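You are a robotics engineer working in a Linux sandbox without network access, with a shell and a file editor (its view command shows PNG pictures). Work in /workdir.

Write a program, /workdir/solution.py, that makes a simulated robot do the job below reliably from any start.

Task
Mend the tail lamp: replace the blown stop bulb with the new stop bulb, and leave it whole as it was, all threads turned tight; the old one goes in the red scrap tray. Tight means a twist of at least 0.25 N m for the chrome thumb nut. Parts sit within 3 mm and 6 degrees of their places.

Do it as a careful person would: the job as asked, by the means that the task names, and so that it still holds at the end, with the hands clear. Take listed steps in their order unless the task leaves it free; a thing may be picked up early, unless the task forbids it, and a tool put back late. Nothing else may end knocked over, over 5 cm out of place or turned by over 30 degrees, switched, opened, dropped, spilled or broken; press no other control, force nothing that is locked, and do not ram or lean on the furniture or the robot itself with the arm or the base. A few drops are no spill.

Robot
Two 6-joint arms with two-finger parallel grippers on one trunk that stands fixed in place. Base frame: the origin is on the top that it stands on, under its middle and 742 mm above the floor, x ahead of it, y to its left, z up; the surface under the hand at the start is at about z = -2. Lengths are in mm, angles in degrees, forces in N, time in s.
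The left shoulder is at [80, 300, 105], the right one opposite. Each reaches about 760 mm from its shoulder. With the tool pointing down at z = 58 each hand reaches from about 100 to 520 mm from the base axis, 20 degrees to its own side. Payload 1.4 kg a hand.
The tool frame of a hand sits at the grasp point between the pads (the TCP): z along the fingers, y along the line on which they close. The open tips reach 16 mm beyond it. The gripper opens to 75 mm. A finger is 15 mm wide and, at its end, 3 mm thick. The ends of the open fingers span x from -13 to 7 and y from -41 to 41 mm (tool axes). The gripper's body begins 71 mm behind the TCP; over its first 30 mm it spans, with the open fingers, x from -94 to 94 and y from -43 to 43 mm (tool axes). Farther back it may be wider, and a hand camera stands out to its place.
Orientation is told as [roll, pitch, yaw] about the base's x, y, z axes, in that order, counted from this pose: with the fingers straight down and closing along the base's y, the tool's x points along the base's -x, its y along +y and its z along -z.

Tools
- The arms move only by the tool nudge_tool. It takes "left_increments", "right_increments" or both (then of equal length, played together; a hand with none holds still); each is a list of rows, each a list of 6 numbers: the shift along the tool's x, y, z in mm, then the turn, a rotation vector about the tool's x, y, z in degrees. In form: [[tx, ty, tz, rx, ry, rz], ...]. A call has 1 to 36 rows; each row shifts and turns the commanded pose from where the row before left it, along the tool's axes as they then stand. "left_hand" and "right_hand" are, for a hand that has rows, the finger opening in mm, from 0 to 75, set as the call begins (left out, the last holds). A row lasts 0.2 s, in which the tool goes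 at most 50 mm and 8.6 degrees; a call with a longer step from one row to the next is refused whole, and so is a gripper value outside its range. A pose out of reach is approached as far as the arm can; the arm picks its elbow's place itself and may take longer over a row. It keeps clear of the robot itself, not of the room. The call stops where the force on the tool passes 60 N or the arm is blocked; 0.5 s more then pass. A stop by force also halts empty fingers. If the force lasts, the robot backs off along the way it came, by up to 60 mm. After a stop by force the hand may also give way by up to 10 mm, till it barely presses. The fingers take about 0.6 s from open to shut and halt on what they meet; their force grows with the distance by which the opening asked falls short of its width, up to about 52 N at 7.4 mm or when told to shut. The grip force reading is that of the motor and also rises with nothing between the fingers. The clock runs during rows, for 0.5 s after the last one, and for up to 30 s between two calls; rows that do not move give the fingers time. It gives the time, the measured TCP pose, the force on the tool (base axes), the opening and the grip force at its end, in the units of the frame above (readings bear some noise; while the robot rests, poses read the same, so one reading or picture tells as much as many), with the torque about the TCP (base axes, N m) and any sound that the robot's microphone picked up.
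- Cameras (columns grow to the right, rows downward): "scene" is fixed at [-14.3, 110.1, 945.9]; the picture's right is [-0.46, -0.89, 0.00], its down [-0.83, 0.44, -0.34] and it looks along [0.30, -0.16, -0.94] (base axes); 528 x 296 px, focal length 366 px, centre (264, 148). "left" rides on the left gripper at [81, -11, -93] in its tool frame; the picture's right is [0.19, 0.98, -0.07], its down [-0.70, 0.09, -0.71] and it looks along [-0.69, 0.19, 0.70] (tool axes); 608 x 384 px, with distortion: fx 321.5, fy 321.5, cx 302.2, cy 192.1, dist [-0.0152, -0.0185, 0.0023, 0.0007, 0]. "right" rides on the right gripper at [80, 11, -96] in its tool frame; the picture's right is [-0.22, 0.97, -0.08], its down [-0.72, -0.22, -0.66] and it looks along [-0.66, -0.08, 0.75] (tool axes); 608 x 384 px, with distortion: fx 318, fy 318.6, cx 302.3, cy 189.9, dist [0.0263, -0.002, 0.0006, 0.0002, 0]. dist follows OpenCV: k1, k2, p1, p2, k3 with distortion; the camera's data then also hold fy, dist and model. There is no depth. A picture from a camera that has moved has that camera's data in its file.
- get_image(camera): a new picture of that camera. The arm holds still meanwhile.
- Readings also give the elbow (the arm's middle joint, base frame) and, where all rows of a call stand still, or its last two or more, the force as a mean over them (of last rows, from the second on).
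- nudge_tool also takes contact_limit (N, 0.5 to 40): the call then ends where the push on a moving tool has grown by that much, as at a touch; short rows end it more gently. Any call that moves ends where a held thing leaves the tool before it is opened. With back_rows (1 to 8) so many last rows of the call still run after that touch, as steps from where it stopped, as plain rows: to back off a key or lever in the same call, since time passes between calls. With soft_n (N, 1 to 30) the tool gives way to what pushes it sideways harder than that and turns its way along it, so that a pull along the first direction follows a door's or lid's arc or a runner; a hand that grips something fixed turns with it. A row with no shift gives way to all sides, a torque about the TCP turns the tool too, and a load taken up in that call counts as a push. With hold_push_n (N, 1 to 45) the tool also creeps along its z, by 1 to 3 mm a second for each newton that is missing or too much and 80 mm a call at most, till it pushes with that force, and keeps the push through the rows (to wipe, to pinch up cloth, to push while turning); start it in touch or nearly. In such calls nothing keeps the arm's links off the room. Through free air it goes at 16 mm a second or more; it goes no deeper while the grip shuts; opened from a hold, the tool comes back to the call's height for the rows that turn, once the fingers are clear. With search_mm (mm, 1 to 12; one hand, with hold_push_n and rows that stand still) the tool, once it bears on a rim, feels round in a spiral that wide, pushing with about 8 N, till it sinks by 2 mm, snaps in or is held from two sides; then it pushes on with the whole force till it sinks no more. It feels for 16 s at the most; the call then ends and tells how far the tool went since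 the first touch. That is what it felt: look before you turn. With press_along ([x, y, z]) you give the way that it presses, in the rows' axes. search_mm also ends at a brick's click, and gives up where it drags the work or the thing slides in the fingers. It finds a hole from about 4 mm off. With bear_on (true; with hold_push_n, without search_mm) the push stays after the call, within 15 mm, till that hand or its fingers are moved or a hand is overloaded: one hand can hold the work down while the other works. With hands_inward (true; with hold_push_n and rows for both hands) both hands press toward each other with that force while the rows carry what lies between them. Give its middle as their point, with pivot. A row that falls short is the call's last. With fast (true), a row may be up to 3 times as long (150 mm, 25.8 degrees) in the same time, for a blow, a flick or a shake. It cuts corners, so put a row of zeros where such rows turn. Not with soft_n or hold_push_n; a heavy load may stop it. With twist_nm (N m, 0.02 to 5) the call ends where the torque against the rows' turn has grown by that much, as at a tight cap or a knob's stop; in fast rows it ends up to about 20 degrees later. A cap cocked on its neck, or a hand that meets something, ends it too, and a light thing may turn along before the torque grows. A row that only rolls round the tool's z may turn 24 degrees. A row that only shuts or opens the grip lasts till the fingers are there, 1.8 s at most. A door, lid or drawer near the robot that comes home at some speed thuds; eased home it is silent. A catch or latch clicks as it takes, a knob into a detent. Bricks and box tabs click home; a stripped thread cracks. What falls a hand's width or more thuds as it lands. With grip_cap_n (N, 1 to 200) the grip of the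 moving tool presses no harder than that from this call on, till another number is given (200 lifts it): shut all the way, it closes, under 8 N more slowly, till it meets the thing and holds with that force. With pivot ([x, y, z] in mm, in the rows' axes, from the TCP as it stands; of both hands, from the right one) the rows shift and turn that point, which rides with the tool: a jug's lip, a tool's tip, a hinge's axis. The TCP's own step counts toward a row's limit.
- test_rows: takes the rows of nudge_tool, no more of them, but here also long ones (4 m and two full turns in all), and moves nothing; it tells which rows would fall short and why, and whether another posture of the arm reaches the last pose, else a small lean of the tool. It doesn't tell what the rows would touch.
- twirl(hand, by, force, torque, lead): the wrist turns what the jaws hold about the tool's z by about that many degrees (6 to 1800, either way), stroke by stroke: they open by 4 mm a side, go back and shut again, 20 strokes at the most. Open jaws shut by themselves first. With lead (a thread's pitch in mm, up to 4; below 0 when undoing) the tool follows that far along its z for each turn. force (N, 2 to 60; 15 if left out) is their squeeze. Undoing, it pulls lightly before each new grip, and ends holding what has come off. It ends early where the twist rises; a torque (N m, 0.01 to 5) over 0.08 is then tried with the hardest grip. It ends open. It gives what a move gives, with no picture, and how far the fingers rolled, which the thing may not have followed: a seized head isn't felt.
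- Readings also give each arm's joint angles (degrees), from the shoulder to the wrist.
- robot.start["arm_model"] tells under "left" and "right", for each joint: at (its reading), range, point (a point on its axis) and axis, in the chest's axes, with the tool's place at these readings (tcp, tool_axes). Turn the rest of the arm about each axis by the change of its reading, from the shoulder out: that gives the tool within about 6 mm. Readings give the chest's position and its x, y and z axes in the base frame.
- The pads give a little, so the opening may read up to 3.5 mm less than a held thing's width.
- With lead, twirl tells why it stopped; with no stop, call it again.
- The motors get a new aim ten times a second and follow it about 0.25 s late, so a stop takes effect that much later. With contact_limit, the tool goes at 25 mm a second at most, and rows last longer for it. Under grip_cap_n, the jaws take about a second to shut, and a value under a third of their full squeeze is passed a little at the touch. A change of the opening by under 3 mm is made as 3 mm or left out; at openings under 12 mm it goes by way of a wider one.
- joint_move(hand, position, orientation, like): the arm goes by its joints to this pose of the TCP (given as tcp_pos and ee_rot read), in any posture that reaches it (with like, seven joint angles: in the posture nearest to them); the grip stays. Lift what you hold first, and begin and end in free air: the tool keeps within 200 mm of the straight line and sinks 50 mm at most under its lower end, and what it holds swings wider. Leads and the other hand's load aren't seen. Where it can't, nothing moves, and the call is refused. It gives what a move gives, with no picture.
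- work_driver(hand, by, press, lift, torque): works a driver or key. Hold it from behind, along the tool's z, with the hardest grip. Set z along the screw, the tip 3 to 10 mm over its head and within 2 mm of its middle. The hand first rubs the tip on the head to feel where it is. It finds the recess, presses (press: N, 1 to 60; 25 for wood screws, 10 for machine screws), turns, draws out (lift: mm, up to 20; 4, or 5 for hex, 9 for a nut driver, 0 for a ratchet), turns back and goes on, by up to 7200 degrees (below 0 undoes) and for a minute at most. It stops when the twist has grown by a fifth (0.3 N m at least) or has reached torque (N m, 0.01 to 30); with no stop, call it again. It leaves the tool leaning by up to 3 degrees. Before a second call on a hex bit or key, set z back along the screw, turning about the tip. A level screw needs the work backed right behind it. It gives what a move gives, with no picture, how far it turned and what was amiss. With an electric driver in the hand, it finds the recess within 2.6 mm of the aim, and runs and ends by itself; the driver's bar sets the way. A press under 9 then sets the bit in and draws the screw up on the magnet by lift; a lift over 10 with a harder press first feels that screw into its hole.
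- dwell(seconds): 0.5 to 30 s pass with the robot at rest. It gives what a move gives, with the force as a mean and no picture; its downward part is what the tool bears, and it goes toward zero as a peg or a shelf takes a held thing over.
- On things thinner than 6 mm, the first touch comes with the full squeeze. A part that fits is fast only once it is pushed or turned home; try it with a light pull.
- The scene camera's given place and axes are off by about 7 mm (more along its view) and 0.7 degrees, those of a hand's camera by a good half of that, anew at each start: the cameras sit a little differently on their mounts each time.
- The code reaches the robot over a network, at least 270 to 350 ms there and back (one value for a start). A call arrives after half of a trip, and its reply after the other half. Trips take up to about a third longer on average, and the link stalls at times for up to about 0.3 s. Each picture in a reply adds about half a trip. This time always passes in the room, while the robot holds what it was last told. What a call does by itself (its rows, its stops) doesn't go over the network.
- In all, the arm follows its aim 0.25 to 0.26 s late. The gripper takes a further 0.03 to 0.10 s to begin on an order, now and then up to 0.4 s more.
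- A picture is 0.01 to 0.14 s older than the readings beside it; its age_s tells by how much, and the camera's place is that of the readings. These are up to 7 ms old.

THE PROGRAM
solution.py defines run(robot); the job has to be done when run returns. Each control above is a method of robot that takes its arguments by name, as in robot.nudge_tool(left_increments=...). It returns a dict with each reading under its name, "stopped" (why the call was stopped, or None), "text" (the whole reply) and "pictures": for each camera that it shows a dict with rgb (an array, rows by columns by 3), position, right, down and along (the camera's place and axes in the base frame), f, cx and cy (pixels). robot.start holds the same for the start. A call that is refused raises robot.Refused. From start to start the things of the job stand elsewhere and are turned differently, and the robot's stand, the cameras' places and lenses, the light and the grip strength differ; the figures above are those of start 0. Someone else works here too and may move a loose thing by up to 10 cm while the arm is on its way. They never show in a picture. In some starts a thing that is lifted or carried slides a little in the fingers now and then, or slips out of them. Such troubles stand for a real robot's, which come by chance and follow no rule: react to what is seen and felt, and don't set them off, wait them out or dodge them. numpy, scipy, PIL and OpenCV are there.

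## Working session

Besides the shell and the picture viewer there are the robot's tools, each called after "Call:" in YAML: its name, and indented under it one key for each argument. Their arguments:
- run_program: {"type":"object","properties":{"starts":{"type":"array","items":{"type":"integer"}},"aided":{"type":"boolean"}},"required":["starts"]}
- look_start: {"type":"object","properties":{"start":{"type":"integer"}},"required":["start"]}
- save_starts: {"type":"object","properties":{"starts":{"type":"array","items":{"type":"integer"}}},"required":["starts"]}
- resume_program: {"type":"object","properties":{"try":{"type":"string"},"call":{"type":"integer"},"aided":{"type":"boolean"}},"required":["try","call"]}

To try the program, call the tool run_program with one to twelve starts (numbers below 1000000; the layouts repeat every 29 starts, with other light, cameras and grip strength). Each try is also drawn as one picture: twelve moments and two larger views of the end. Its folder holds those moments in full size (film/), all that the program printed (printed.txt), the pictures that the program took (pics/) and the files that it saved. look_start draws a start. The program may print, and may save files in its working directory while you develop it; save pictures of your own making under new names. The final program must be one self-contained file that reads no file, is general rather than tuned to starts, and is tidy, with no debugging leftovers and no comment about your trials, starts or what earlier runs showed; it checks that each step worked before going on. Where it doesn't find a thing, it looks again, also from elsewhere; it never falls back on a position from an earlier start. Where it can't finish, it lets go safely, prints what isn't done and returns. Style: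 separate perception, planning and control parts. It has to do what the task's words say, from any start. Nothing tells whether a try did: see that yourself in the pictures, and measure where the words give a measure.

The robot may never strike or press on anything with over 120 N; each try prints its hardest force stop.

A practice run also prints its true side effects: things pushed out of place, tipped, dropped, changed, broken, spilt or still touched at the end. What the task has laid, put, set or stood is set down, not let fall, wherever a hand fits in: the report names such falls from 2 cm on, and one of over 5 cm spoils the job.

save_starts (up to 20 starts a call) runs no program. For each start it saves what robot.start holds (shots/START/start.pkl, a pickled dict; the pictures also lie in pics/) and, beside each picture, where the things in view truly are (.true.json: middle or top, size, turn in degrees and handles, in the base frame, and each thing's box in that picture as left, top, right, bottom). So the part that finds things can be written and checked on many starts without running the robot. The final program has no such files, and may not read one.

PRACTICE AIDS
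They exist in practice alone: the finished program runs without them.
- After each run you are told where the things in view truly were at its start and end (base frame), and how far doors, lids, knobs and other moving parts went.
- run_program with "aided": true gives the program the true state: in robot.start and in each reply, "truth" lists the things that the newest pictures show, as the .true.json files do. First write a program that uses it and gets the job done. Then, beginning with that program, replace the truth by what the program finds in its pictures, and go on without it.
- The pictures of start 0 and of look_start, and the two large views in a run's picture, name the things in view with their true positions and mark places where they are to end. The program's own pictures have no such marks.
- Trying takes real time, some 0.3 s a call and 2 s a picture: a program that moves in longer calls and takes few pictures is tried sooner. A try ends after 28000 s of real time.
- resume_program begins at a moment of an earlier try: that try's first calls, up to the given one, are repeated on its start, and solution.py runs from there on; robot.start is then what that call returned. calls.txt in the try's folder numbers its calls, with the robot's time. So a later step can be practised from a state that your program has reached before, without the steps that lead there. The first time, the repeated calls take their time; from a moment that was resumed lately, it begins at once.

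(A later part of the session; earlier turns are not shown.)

```bash
cd /workdir && wc -l src/* && awk '/#395 /{on=1} /#408 /{on=0} on' runs/038_start242/trace.txt | cut -c1-170
```

```text
   116 src/10_geometry.py
   306 src/20_shape.py
   437 src/30_parts.py
   164 src/40_calibration.py
   308 src/45_view.py
   148 src/50_bench.py
   288 src/60_planning.py
   217 src/70_control.py
   359 src/75_worker.py
   212 src/80_job.py
  2555 total
  #395 get_i camera=right 
sight 395 right m0.67/413 play [-0.18  0.05  0.48 -0.51 -0.22 -0.19] size 250.0 z 5.9
inseat surround 395 m0.70/98  [ 0.02 -1.09  0.14 -0.13 -0.28  0.12]  ERR [-0.1  0.3  0.4] ttilt 0
STEP 9 put back the nut at the red end call 395 t 1110.4 cpu 588
  #396 nudge right=10 right_hand=75.0 t=1115.7 [ 250.3 -283.7  102.1] [-7.  -6.3 47.6] [0.7 0.5 0.9] w 74.8 0.0 
  #397 nudge right=3 right_hand=75.0 t=1117.2 [ 252.5 -283.9   72.2] [-7.3 -6.8 47.6] [0.  1.1 0.6] w 74.8 0.1 
  #398 get_i camera=right 
sight 398 right m0.74/114 play [-0.14  0.15 -0.62 -0.03  0.17 -0.16] size 250.1 z 6.0
confirm nut at the red end 398 m0.68 score 0.73 [ 213.9 -193.1    0.4] tilt 0.0 yaw -0.0  ERR [ 0.1 -0.9  0.7] ttilt 0
  #399 nudge right=4 right_hand=75.0 t=1121.5 [ 251.2 -285.7  133.6] [-7.2 -6.6 47.4] [ 0.1 -0.1 -0.8] w 74.8 0.0 
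  #400 nudge right=8 right_hand=75.0 t=1124.0 [ 190.  -208.    71.5] [ 3.7 -9.3 -1.5] [ 2.1 -0.9  1.7] w 74.8 0.0 
  #401 get_i camera=right 
sight 401 right m0.71/304 play [-1.66 -0.19  0.5   0.09  0.1   0.17] size 250.1 z 5.9
confirm nut at the red end 401 m0.75 score 0.86 [ 215.7 -192.8   -0.5] tilt 0.1 yaw 0.0  ERR [ 2.  -0.6 -0.1] ttilt 0
carry nut at the red end right 13.6 direct [ 215.7 -194.5   19.8] tilt 10.0 yaw -90.0 0.2 s
  #402 nudge right=13 right_hand=37.86 t=1129.8 [ 219.7 -208.3  106.4] [  1.6   7.9 -88.7] [-0.9 -0.2 -1. ] w 37.7 0.1 
  #403 nudge right=4 right_hand=37.86 t=1131.5 [ 223.6 -205.2   62.1] [  3.    9.1 -88.7] [-3.9 -7.1 18.2] w 37.5 0.1 
  #404 get_i camera=right 
sight 404 right m0.71/232 play [-1.   -0.3  -2.34 -0.31  0.23  0.19] size 250.2 z 6.1
confirm nut at the red end 404 m0.81/53 score 0.81 [ 212.8 -193.9   -0.5] tilt 0.2 yaw -90.0 [-2.9 -1.1  0.1]  ERR [-0.9 -1.7 -0.1] ttilt 0
  #405 nudge right=11 t=1136.5 [ 221.7 -205.3   59.1] [  2.9   9.1 -89. ] [-11.1 -16.6  38.1] w 36.8 0.2 
  #406 nudge right=10 t=1138.8 [ 215.5 -205.3   64.3] [  1.5   9.5 -89. ] [-2.8 -3.1  5.9] w 37.5 0.1 >> stops so far: 1, the hardest at 66 N / stopped in row 7 (right ha
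  #407 nudge right=12 t=1142.0 [ 226.  -205.5   37. ] [  2.6   7.5 -88.6] [ 0.1 -0.1  1.3] w 37.7 0.1 >> stops so far: 1, the hardest at 66 N
  settled [-0.16 -7.83 -2.59  1.55 -0.03  0.25]
```

```bash
cd /workdir && cat src/75_worker*
```

```text
# ======================================================================
# Control: looking for things, taking them and putting them in their places
# ======================================================================

class Worker:
    """The skills that the job is made of. One arm works at a time; each skill raises Trouble if it fails."""

    LEEWAY = 2.3  # how far a part may seem off the height at which it belongs

    def __init__(self, robot):
        self.link = Link(robot)
        self.arms = {side: Arm(self.link, side) for side in SIDES}
        self.mounts = {}
        for side, arm in self.arms.items():
            picture = Picture(robot.start["pictures"][side])
            self.mounts[side] = camera_mount(picture, arm.read_pose, arm.opening)
            self.link.gains[side] = white_balance(picture, self.mounts[side], arm.opening)
        self.bench, self.planner, self.busy, self.views = None, None, None, []
        self.swings = [(80, 35, -10), (60, 12, -32)]

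    # ------------------------------------------------------------------ moving

    def joints(self):
        return {side: arm.joints for side, arm in self.arms.items()}

    def travel(self, arm, goal, opening=None):
        widest = max(arm.opening, opening or 0)
        for posture in self.planner.route(arm.side, arm.joints, goal, widest, arm.load):
            arm.follow([posture], 22 if arm.load else 30, rest=1, opening=opening)
            if np.abs(arm.joints - posture).max() > 5:
                arm.ease()
                raise NoWay(f"the {arm.side} arm was held up")

    def engage(self, arm):
        """Makes this the working arm, and sends the other to rest."""
        if self.busy not in (None, arm):
            self.travel(self.busy, REST)
        self.busy = arm

    def go(self, arm, tool, opening=None):
        self.engage(arm)
        arm.play = np.zeros(6)
        self.travel(arm, arm.joints_for(tool).clip(Linkage.LOW, Linkage.HIGH), opening)

    # ------------------------------------------------------------------ looking

    def snap(self, arm):
        return arm.side, self.link.picture(arm.side), self.joints(), arm.opening, arm.load

    def adopt_calibration(self):
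        for side, arm in self.arms.items():
            arm.linkage = self.bench.calibration.linkages[side]

    def look(self, arm):
        """Takes a picture, and from it where the hand is and how its load lies."""
        shot = self.snap(arm)
        view = self.bench.hand_view(*shot)
        arm.play = self.bench.sight(view)
        self.adopt_calibration()
        view.shows_load = bool(arm.load) and self.bench.follow_load(arm.load, view, arm.opening)
        return view

    def look_at(self, point, thing, sides=SIDES, yaw=0):
        """A close view of a point, or None if no camera gets there."""
        arms = [arm for arm in self.arms.values() if arm.load] or [self.arms[side] for side in sides]
        choices = [(arm, *self.planner.viewpoint(arm.side, point, thing, yaw)) for arm in arms]
        for arm, _, tool in sorted(choices, key=lambda choice: choice[1] + 4 * (choice[0] is not self.busy)):
            if tool is not None:
                with contextlib.suppress(NoWay):
                    self.go(arm, tool, None if arm.load else 75)
                    return self.look(arm)
        return None

    def sweep(self):
        """Pictures from both hands, drawn in and swung to other angles than the last time; they end at rest."""
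        shots, swings = [], self.swings[0]
        self.swings.reverse()
        for arm in self.arms.values():
            for swing in (*swings, REST[0]):
                arm.follow([np.r_[swing, REST[1:]]], rest=1, opening=0)
                shots.append(self.snap(arm))
        return shots

    def survey(self):
        """Finds the lamp, calibrates both arms by it and maps the bench."""
        for arm in self.arms.values():
            arm.follow([np.r_[arm.joints[0], REST[1:]]], opening=0)
        shots, scene = self.sweep(), self.link.picture("scene")
        pictures = [("scene", scene)] + [shot[:2] for shot in shots]
        places = (find_lamp(View(name, picture, picture.stated)) for name, picture in pictures)
        place = next((place for place in places if place is not None), None)
        if place is None:
            raise Trouble("the lamp is not to be seen")
        bench = self.bench = Bench(self.mounts, place)
        self.planner = Planner(bench)
        views = [bench.hand_view(*shot) for shot in shots]
        bench.calibrate(views)
        self.adopt_calibration()
        self.views = views + [bench.scene_view(scene, self.joints())]
        bench.learn_colours(self.views)
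        bench.map_clutter(self.views)
        for side, nut in zip(SIDES, bench.lamp.nuts):
            for yaw in (-70, 0, 70):
                point = apply(bench.lamp.housing.pose, [0.6 * nut.x, 0, 88])
                self.views += filter(None, [self.look_at(point, bench.lamp.housing, [side], yaw)])
        for view in self.views:
            if view.name in SIDES:
                bench.place_camera(view)

    def places_to_look(self, thing):
        """Where it was, where something like it shows, and last what the lamp and the distance hide."""
        if thing.pose is not None:
            last = thing.pose[:3, 3] * (X + Y)
            yield from [last] + list(last + ring(75, corners=4))
            self.engage(None)
            self.views = [self.bench.hand_view(*shot) for shot in self.sweep()]
            self.views.append(self.bench.scene_view(self.link.picture("scene"), self.joints()))
        leads = self.bench.leads(thing, self.views)
        yield from leads[:2]
        yield from apply(self.bench.lamp.housing.pose, lattice([-90, 0, 90], [70], [0]))
        yield from leads[2:6]
        yield from apply(self.bench.lamp.housing.pose, [[0, -70, 0], [-170, 0, 0], [170, 0, 0]])
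        yield from lattice([400, 250, 120], range(-525, 526, 150), [0])

    def find(self, thing):
        """Sees from close by where a loose thing lies; if it has fallen, views from two sides have to agree."""
        looks = [(0, 0), (70, 12), (-70, 12)] if thing.fallen else [(0, 45)] * 3
        for point in self.places_to_look(thing):
            for yaw, within in looks:
                view = self.look_at(point * (X + Y) + 12 * Z, thing, yaw=yaw)
                place = self.bench.search(thing, view).find(point, 200) if view else None
                if place is not None:
                    before, point = point, apply(place, thing.middle)
                    if np.linalg.norm((point - before)[:2]) < within:
                        self.bench.note(thing, place, view)
                        return view
                elif yaw == 0:
                    break
        raise Trouble(f"the {thing.name} is not to be found")

    def is_in_seat(self, part, views, lowest, highest, needed=1):
        """Whether so many views show a part square over its seat, between these heights; then it counts as seated."""
        heights = (self.bench.height_in_seat(part, view, (lowest + highest) / 2) for view in views if view)
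        heights = (h for h in heights if h is not None and lowest - self.LEEWAY < h < highest + self.LEEWAY)
        heights = list(itertools.islice(heights, needed))
        part.seated = len(heights) == needed
        if part.seated:
            part.pose, part.fallen = raised(part.seat, np.clip(np.mean(heights), lowest, highest)), False
        return part.seated

    def check_seat(self, part, lowest, highest):
        """Sees that a part is in its seat, if need be from other sides too."""
        part.pose = raised(part.seat, highest)
        part.go_astray()
        views = (self.look(self.busy) if yaw is None else self.look_at(part.pose[:3, 3], part, yaw=yaw)
                 for yaw in (None, 0, 70))
        if not self.is_in_seat(part, views, lowest, highest):
            raise Trouble(f"the {part.name} does not sit right")

    def locate(self, part):
        """Finds a part that is out of its seat. If it fell over the lamp, it may be back in it or lie on the lamp."""
        point = apply(part.pose, part.middle) * (X + Y) + Housing.PLATE_TOP * Z
        if part.fallen and self.bench.lamp.housing.distance(point) < 45 + part.SPAN:
            views = list(filter(None, (self.look_at(point, part, yaw=yaw) for yaw in (-90, 0, 90))))
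            if self.is_in_seat(part, views, 0, part.landing, needed=2):
                return
            place = self.bench.hunt(part, views)
            if place is not None:
                return part.turn_up(place)
        self.find(part)

    # ------------------------------------------------------------------ taking and putting

    def come_over(self, arm, tool, part):
        """Takes the open fingers over the pose in which they are to hold a part; returns a view from there."""
        try:
            self.go(arm, raised(tool, part.RISE), part.opening)
        except NoWay:
            self.planner.shunned[arm.side].append(tool)
            raise
        return self.look(arm)

    def descend(self, arm, tool, rise):
        """Brings the open fingers straight down to a pose, unless they meet something."""
        arm.settle(raised(tool, rise), 1.5, 3)
        for _ in range(2):
            arm.line(tool, 6, contact_limit=10)
            if arm.pose[2, 3] < tool[2, 3] + 6:
                return
        arm.line(raised(tool, rise))
        self.planner.shunned[arm.side].append(tool)
        raise Trouble("something is in the fingers' way")

    def clasp(self, arm, part, force=None):
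        """Shuts the fingers and checks that the part is between them."""
        if abs(arm.grip(force or part.SQUEEZE) + 2 - part.width) > max(4, part.width / 9):
            arm.set_fingers(part.opening)
            arm.line(raised(arm.pose, part.RISE))
            part.go_astray()
            raise Trouble(f"the fingers missed the {part.name}")

    def pick(self, part, carry, force=None):
        arm, part.pose = self.arms[carry.side], carry.start
        view = self.come_over(arm, part.pose @ carry.grasp, part)
        if not part.seated:
            place = self.bench.search(part, view).confirm(part.pose)
            if place is None:
                raise Trouble(f"the {part.name} is no longer where it was")
            part.pose = place
        tool = part.pose @ carry.grasp
        self.descend(arm, tool, part.RISE)
        arm.settle(tool)
        self.clasp(arm, part, force)
        arm.take_up(part)
        return arm

    def lift(self, arm):
        """Draws the load straight up, pulling harder while it sticks."""
        start, aim, part = arm.pose, arm.aim, arm.load
        for extra in (0, 12, 24, 36):
            arm.line(raised(start, part.RISE + extra), 4, bearing=True, rest=1)
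            if arm.pose[2, 3] - start[2, 3] > part.RISE - 12:
                arm.accept_sag()
                arm.line(raised(start, part.RISE), 6)
                return
        arm.follow([aim], 4, rest=1, bearing=True)
        self.release(arm)
        raise Trouble(f"the {part.name} does not come loose")

    def release(self, arm):
        part = arm.let_go()
        arm.set_fingers(part.opening)
        arm.line(raised(arm.pose, part.RISE), 8, rest=1)

    def set_down(self, arm, goal):
        """Lowers the load by feel and lets go; draws back with it if it doesn't get down. Tells whether it did."""
        tool = goal @ inverse(arm.load.in_hand)
        arm.line(raised(tool, 10))
        arm.settle(raised(tool, 10), 2, 2)
        for slack in (3, 3, 12):
            arm.line(raised(tool, -10), 2, contact_limit=4)
            if arm.pose[2, 3] < tool[2, 3] + slack:
                self.release(arm)
                return True
        arm.line(raised(tool, arm.load.RISE))
        self.planner.shunned[arm.side].append(tool)
        return False

    def hover(self, arm, goals):
        """Takes the load over the best of the goals; returns that goal and a view from there."""
        part = arm.load
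        for _ in range(8):
            _, goal = self.planner.destination(arm.side, part, inverse(part.in_hand), goals)
            if goal is None:
                break
            with contextlib.suppress(NoWay):
                self.go(arm, raised(goal, part.RISE) @ inverse(part.in_hand))
                return goal, self.look(arm)
            goals = [choice for choice in goals if np.linalg.norm(step_between(choice[0], goal)) > 28]
        raise Trouble(f"the {part.name} can't be brought to its place as it is held")

    def put_by(self, arm, spots):
        """Sets the load down on one of the spots that is bare, and sees that it lies there.

        A load that has shifted may itself seem to cover the spots; then the map and the touch decide.
        """
        part = arm.load
        for tries in range(6):
            goal, view = self.hover(arm, spots)
            footprint = apply(goal, part.cloud())[:, None] * (X + Y) + ring(8, corners=4)
            if tries < 4 and view.shows_load and not self.bench.is_bare(view, footprint.reshape(-1, 3)):
                self.bench.clutter.add(goal[:3, 3], 20, 15)
            elif self.set_down(arm, goal):
                break
            spots = [spot for spot in spots if distance(spot[0], goal) > 60]
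        else:
            raise Trouble(f"there is no room for the {part.name}")
        tipped = abs(goal[2, 2] - part.lying()[2, 2]) > 0.05
        place = None if tipped else self.bench.search(part, self.look(arm)).confirm(goal)
        part.fallen = place is None
        if part.fallen:
            self.find(part)
        else:
            part.pose = place

    def choose_carry(self, part, goals, seating):
        """Round a part that seems hemmed in, the margin kept from unknown things is given up bit by bit."""
        for _ in range(3):
            with contextlib.suppress(Trouble):
                return self.planner.carry(part, goals, seating)
            self.bench.clutter.pare(part.bulk(margin=45).at(part.pose))
        return self.planner.carry(part, goals, seating)

    def fetch(self, part, goals, seating=False):
        """Takes a part so that it can be brought to one of the goals, laying it anew first if need be."""
        for _ in range(5):
            carry = self.choose_carry(part, goals, seating)
            arm = self.pick(part, carry)
            self.lift(arm)
            self.look(arm)
            if carry.goals is goals:
                return arm
            self.put_by(arm, carry.goals)
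        raise Trouble(f"the {part.name} can't be brought to its place")

    def try_seat(self, arm, way_round, aside):
        """Lowers the load into its seat, aiming that far aside; returns the height to which it went in."""
        part, in_hand = arm.load, arm.load.in_hand

        def goal(above):
            return shift(*aside) @ raised(part.seat @ way_round, above)

        def height():
            return (arm.pose @ part.in_hand - goal(0))[2, 3]

        arm.line(goal(part.entry + 5) @ inverse(in_hand), 4, rest=1)
        if not self.look(arm).shows_load or np.linalg.norm(step_between(in_hand, part.in_hand)[3:]) > 10:
            raise Trouble(f"the {part.name} has shifted in the fingers")
        arm.settle(goal(part.entry + 4.5) @ inverse(part.in_hand), 1.5)
        arm.dip(goal(part.entry), 4)
        if height() > part.entry - 2:
            arm.rub()
        for _ in range(2):
            if height() > part.entry - 2:
                break
            place = arm.pose @ part.in_hand
            below = flat_pose(*place[:2, 3], goal(0.8 * part.landing - 5)[2, 3], heading(place[:3, 0]))
            arm.line(below @ inverse(part.in_hand), 1.5, bearing=True, rest=2)
            if height() < 0.8 * part.landing + self.LEEWAY:
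                break
            arm.rub()
        beside = np.linalg.norm((arm.pose @ part.in_hand - part.seat)[:2, 3]) > 6
        reached = part.entry if beside else height()
        arm.ease()
        return reached

    def seat(self, part):
        """Fetches a part, lowers it into its seat and sees that it lies there.

        The camera tells least well how far off a nut is; the height at which it is stopped mends that.
        """
        goals = [(place, 0.0) for place in part.alike(part.seat)]
        arm = self.fetch(part, goals, seating=True)
        goal, view = self.hover(arm, goals)
        way_round = pose((inverse(part.seat) @ goal)[:3, :3])
        clear = raised(part.seat @ way_round, part.RISE)
        sight_line, misjudged = apply(clear, part.tip) - view.camera[:3, 3], np.zeros(3)
        arm.settle(clear @ inverse(part.in_hand))
        for aside in apply(turn(Z, heading(sight_line)), part.PRECISION * np.dot(part.AIMS, [X, Y])):
            height = self.try_seat(arm, way_round, misjudged + aside)
            if height < part.landing + self.LEEWAY:
                self.release(arm)
                return self.check_seat(part, 0.5 * part.landing, part.landing)
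            if isinstance(part, Nut):
                misjudged = sight_line / sight_line[2] * np.clip(misjudged[2] + height - part.entry, -2, 2)
        arm.line(clear @ inverse(part.in_hand), 4)
        raise Trouble(f"the {part.name} does not go into its seat")
```

```bash
cd /workdir && awk '/#407 /{on=1} /#420 /{on=0} on' runs/038_start242/trace.txt | cut -c1-130; cat src/70_control.py
```

```text
  #407 nudge right=12 t=1142.0 [ 226.  -205.5   37. ] [  2.6   7.5 -88.6] [ 0.1 -0.1  1.3] w 37.7 0.1 >> stops so far: 1, the hard
  settled [-0.16 -7.83 -2.59  1.55 -0.03  0.25]
  #408 nudge contact_limit=10 right=6 t=1144.0 [ 219.6 -205.1    9. ] [  1.4   7.4 -88.7] [-0.9 -1.2  6. ] w 37.7 0.1 >> stops so 
  #409 nudge right=2 t=1145.3 [ 219.6 -205.6    9. ] [  1.3   7.5 -88.9] [-0.6  2.   3.7] w 37.7 0.0 >> stops so far: 1, the harde
  #410 nudge right=2 t=1146.7 [ 219.5 -205.8    9.2] [  1.4   7.9 -88.7] [1.  0.4 0.9] w 37.7 0.2 >> stops so far: 1, the hardest 
  #411 nudge right=2 t=1147.9 [ 218.5 -205.1    8.9] [  1.3   7.8 -88.7] [2.6 0.1 1. ] w 37.7 0.0 >> stops so far: 1, the hardest 
  #412 nudge right=2 t=1149.2 [ 217.6 -205.9    9.1] [  1.1   7.4 -88.8] [ 0.7 -0.3  0. ] w 37.7 0.2 >> stops so far: 1, the harde
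  settled [ 0.04  0.1  -0.18  0.09  0.1  -0.02]
  #413 nudge grip_cap_n=30.0 right=4 right_hand=0.0 t=1151.5 [ 216.9 -206.8    9.3] [  1.1   7.1 -88.7] [ 1.3  0.4 -0.2] w 22.3 28
  #414 nudge right=10 t=1154.3 [ 212.6 -208.2   35.7] [ -0.5   6.8 -89. ] [ 0.7  0.3 -1.1] w 22.3 28.7 >> stops so far: 1, the har
  #415 nudge right=1 t=1155.3 [ 214.5 -207.4   38.4] [  0.5   6.9 -88.3] [ 0.1 -0.4 -2.9] w 22.3 29.1 >> stops so far: 1, the hard
  #416 get_i camera=right 
sight 416 right m0.73/230 play [-1.35 -0.75  0.51 -0.47  0.17  0.09] size 250.1 z 6.1
inhand nut at the red end [(0.65, 68), (0.67, 69)] [ 0.63 -0.35  2.14 -0.07 -0.04  0.  ]  ERR [-0.3 -2.6 -0.9] ttilt 1
  #417 nudge right=8 t=1161.5 [ 190.3 -275.8   93.2] [ -8.8  -8.3 -39.9] [-0.9 -0.2 -2.2] w 22.3 28.6 >> stops so far: 1, the hard
  #418 nudge right=7 t=1163.7 [ 254.8 -192.6   96.4] [  0.    6.5 -71.5] [-1.2 -0.1 -0.8] w 22.3 28.9 >> stops so far: 1, the hard
  #419 get_i camera=right 
sight 419 right m0.74/228 play [-0.71 -0.72 -0.7   0.14 -0.05  0.04] size 250.0 z 6.1
inhand nut at the red end [(0.55, 69), (0.6, 71)] [-0.96  0.1   1.33 -0.04  0.84  0.  ]  ERR [ 0.2 -0.8  2. ] ttilt 1
hover nut at the red end [ 253.5 -175.4   59.3] tilt 0.0 yaw -73.2 q [ 13. -11. 122.  69.  84.  84.]
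# ======================================================================
# Control: the arms
# ======================================================================

class Link:
    """The calls to the robot, its latest readings and the colour gains of its cameras."""

    def __init__(self, robot):
        self.robot, self.readings, self.gains = robot, dict(robot.start), {}

    def call(self, name, **arguments):
        try:
            reply = getattr(self.robot, name)(**arguments)
        except self.robot.Refused as refusal:
            raise Trouble(f"{name} was refused: {refusal}") from None
        self.readings.update(reply)
        return reply

    def picture(self, camera):
        return Picture(self.call("get_image", camera=camera)["pictures"][camera], self.gains.get(camera, 1.0))


class Arm:
    """Moves one hand to true poses, through its calibrated linkage.

    aim holds the commanded joints. A joint sticks until its aim is BREAKAWAY ahead, and then jumps.
    Held back, it presses by STIFFNESS, in N m a degree.
    """

    STILL = [0.0] * 6
    BREAKAWAY = np.array([0.2, 0.65, 0.4, 0.36, 0.32, 0.42])
    STIFFNESS = np.array([1.4, 1.4, 1.4, 0.175, 0.175, 0.175])
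    SWING, SHOULDER, ELBOW, WRIST, _, ROLL = np.eye(6)

    def __init__(self, link, side):
        self.link, self.side = link, side
        self.nominal = self.linkage = Linkage(side)
        self.aim, self.play, self.load = self.joints, np.zeros(6), None

    def reading(self, name):
        return np.array(self.link.readings[f"{self.side}_{name}"], float)

    @property
    def read_pose(self):
        axes = Rotation.from_euler("xyz", self.reading("ee_rot"), degrees=True).as_matrix()
        return pose(axes, self.reading("tcp_pos")) @ FINGERS_DOWN

    @property
    def joints(self):
        return self.nominal.joints_for(self.read_pose)

    @property
    def pose(self):
        return self.pose_at(self.joints)

    @property
    def opening(self):
        return float(self.reading("gripper_width"))

    def pose_at(self, q):
        return self.linkage.tool_pose(q) @ from_step(self.play)

    def joints_for(self, tool):
        return self.linkage.joints_for(tool @ inverse(from_step(self.play)))

    # ------------------------------------------------------------------ in free air

    def nudge(self, rows, opening=None, bearing=False, **options):
        """Plays rows. bearing tells that the hand may be held back by what it touches."""
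        options[f"{self.side}_increments"] = [[round(float(v), 4) for v in row] for row in rows]
        if opening is not None:
            options[f"{self.side}_hand"] = float(np.clip(opening, 0, 75))
        reply = self.link.call("nudge_tool", **options)
        reply["cut short"] = bool(reply["stopped"]) or "out of reach" in reply["text"]
        if reply["cut short"] or not (bearing or np.abs(self.aim - self.joints).max() > 5):
            self.accept_sag()
        if self.load and self.opening < self.load.width / 2:
            part = self.let_go()
            part.go_astray()
            raise Trouble(f"the {part.name} slipped out of the fingers")
        return reply

    def accept_sag(self):
        """Counts what the joints trail by, beyond their friction, as lasting."""
        self.aim = self.joints + (self.aim - self.joints).clip(-self.BREAKAWAY, self.BREAKAWAY)

    def follow(self, path, stride=30.0, rest=0, **options):
        """Runs through the joint readings in path, at most stride mm a row."""
        rows, aims = [], [self.aim]
        for goal in path + path[-1:] * rest:
            for count in itertools.count(1):
                leg = np.linspace(aims[-1], goal, count + 1)
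                poses = [self.nominal.tool_pose(q) for q in leg]
                steps = np.array([step_between(a, b) for a, b in zip(poses, poses[1:])])
                if (np.linalg.norm(steps.reshape(-1, 2, 3), axis=2) <= [stride, min(8.0, stride)]).all():
                    break
            rows, aims = rows + list(steps), aims + list(leg[1:])
        for first in range(0, len(rows), 36):
            self.aim = aims[min(first + 36, len(rows))]
            reply = self.nudge(rows[first:first + 36], **options)
            if reply["cut short"]:
                break
        return reply

    def trace(self, poses, stride=10.0, **options):
        """Leads the tool through poses, each joint ahead by what its friction holds back."""
        path, last, lead = [], self.joints, (self.aim - self.joints).clip(-self.BREAKAWAY, self.BREAKAWAY)
        for tool in poses:
            q = self.joints_for(tool)
            lead = np.clip(lead + 3 * (q - last), -0.7 * self.BREAKAWAY, 0.7 * self.BREAKAWAY)
            path.append(q + lead)
            last = q
        return self.follow(path, stride, **options)

    def line(self, goal, stride=10.0, **options):
        """Moves the tool straight to a pose."""
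        start = self.pose
        step = step_between(start, goal)
        count = 1 + int(max(np.linalg.norm(step[:3]) / min(12, 3 * stride), np.linalg.norm(step[3:]) / 7))
        return self.trace([start @ from_step(step * k / count) for k in range(1, count + 1)], stride, **options)

    def creep(self, change, **options):
        """Turns some joints a little, through their friction; the others stay stuck."""
        way, lead = np.sign(change), self.aim - self.joints
        wanted = self.joints + change + way * np.maximum(way * lead, 0.55 * self.BREAKAWAY)
        self.follow([np.where(way, wanted, self.aim)], 2.5, rest=1, **options)

    def settle(self, goal, within=1.0, tries=4):
        """Brings the tool to rest within so many millimetres and degrees of a pose."""
        for _ in range(tries):
            if np.linalg.norm(step_between(self.pose, goal).reshape(2, 3), axis=1).max() < within:
                break
            error = self.joints_for(goal) - self.joints
            self.creep(error * (np.abs(error) > 0.3 * self.BREAKAWAY))

    def dip(self, goal, depth):
        """Lines the load up just above a pose, and dips it that far beyond with the shoulder alone."""
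        part = self.load
        outward = turn(Z, -heading(goal[:3, 3] - self.linkage.foot[:3, 3]))

        def miss(q):
            """How far its tip has to go outward, sideways and up, and its ends round."""
            place = self.pose_at(q) @ part.in_hand
            twist = np.radians(wrap(heading(goal[:3, 0]) - heading(place[:3, 0])))
            return np.r_[apply(outward, apply(goal, part.tip) - apply(place, part.tip)), twist * part.SPAN]

        def cure(q, error, chosen, outward_joint=self.WRIST):
            joints = np.array([outward_joint, self.SWING, self.SHOULDER, self.ROLL])[chosen]
            slopes = np.array([miss(q) - miss(q + 0.1 * joint) for joint in joints]).T * 10
            return np.linalg.solve(slopes[chosen], error[chosen]) @ joints

        for tries in range(16):
            q = self.joints
            gap, error = -miss(q)[2], miss(q + cure(q, miss(q), [2]))
            amiss = np.abs(error) > part.PRECISION * (1 + tries / 10)
            if not amiss.any():
                break
            error[2], amiss[2] = 4 - gap, True
            change = cure(q, 0.7 * error, amiss, self.WRIST if tries % 6 < 4 else self.ELBOW)
            self.creep(change * (1 - self.SHOULDER) if 2.7 < gap < 6.5 else change)
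        self.creep(cure(self.joints, miss(self.joints) - depth, [2]), bearing=True)

    # ------------------------------------------------------------------ in touch

    def ease(self):
        """Takes back the push with which the hand bears on something."""
        self.follow([self.joints], 4)

    def rub(self, push=3.0, pull=1.8):
        """Bears lightly on the load's tip and pulls it round, harder and harder, so that it slides in."""
        part, q = self.load, self.joints
        here, *near = (apply(self.pose_at(p) @ part.in_hand, part.tip) for p in [q, *(q + 0.1 * np.eye(6))])
        give = np.degrees(np.array(near) - here) / 100 / self.STIFFNESS[:, None]
        twist = self.ROLL * part.SPAN / 45
        path = [self.aim + give @ [k * pull * np.cos(25 * k), k * pull * np.sin(25 * k), -push]
                + twist * np.sin(15 * k) * k for k in np.linspace(0.1, 1, 28)]
        self.follow(path + [self.aim - give @ Z], 12, rest=1, bearing=True)

    def bear_down(self, force):
        """Pushes straight down until a sound is heard or that force is reached, then eases off."""
        start, aim, depth = self.pose, self.aim, 0.0
        for _ in range(8):
            depth += np.clip(force - self.reading("force")[2], 4, 16)
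            reply = self.trace([raised(start, -depth)], 4, bearing=True, rest=2)
            if reply["cut short"] or reply.get("heard") or self.reading("force")[2] > force:
                break
        self.follow([aim], 6, rest=1, bearing=True)

    def tug(self):
        """Pulls lightly upward. Tells whether what the fingers hold came along; if not, eases off."""
        start, aim = self.pose, self.aim
        self.line(raised(start, 8), 4, bearing=True, rest=1)
        if self.pose[2, 3] > start[2, 3] + 4:
            return True
        self.follow([aim], 8, bearing=True)
        return False

    # ------------------------------------------------------------------ fingers

    def set_fingers(self, opening):
        self.nudge([self.STILL], opening)

    def grip(self, force):
        self.nudge([self.STILL] * 4, 0.0, bearing=True, grip_cap_n=float(force))
        return self.opening

    def take_up(self, part):
        """Notes that the part now goes with the hand, in the middle between its fingers."""
        in_hand = inverse(self.pose) @ part.pose
        self.load, part.in_hand, part.seated = part, shift(y=-in_hand[1, 3]) @ in_hand, False

    def let_go(self):
        part, self.load = self.load, None
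        part.pose, part.in_hand = self.pose @ part.in_hand, None
        return part
```

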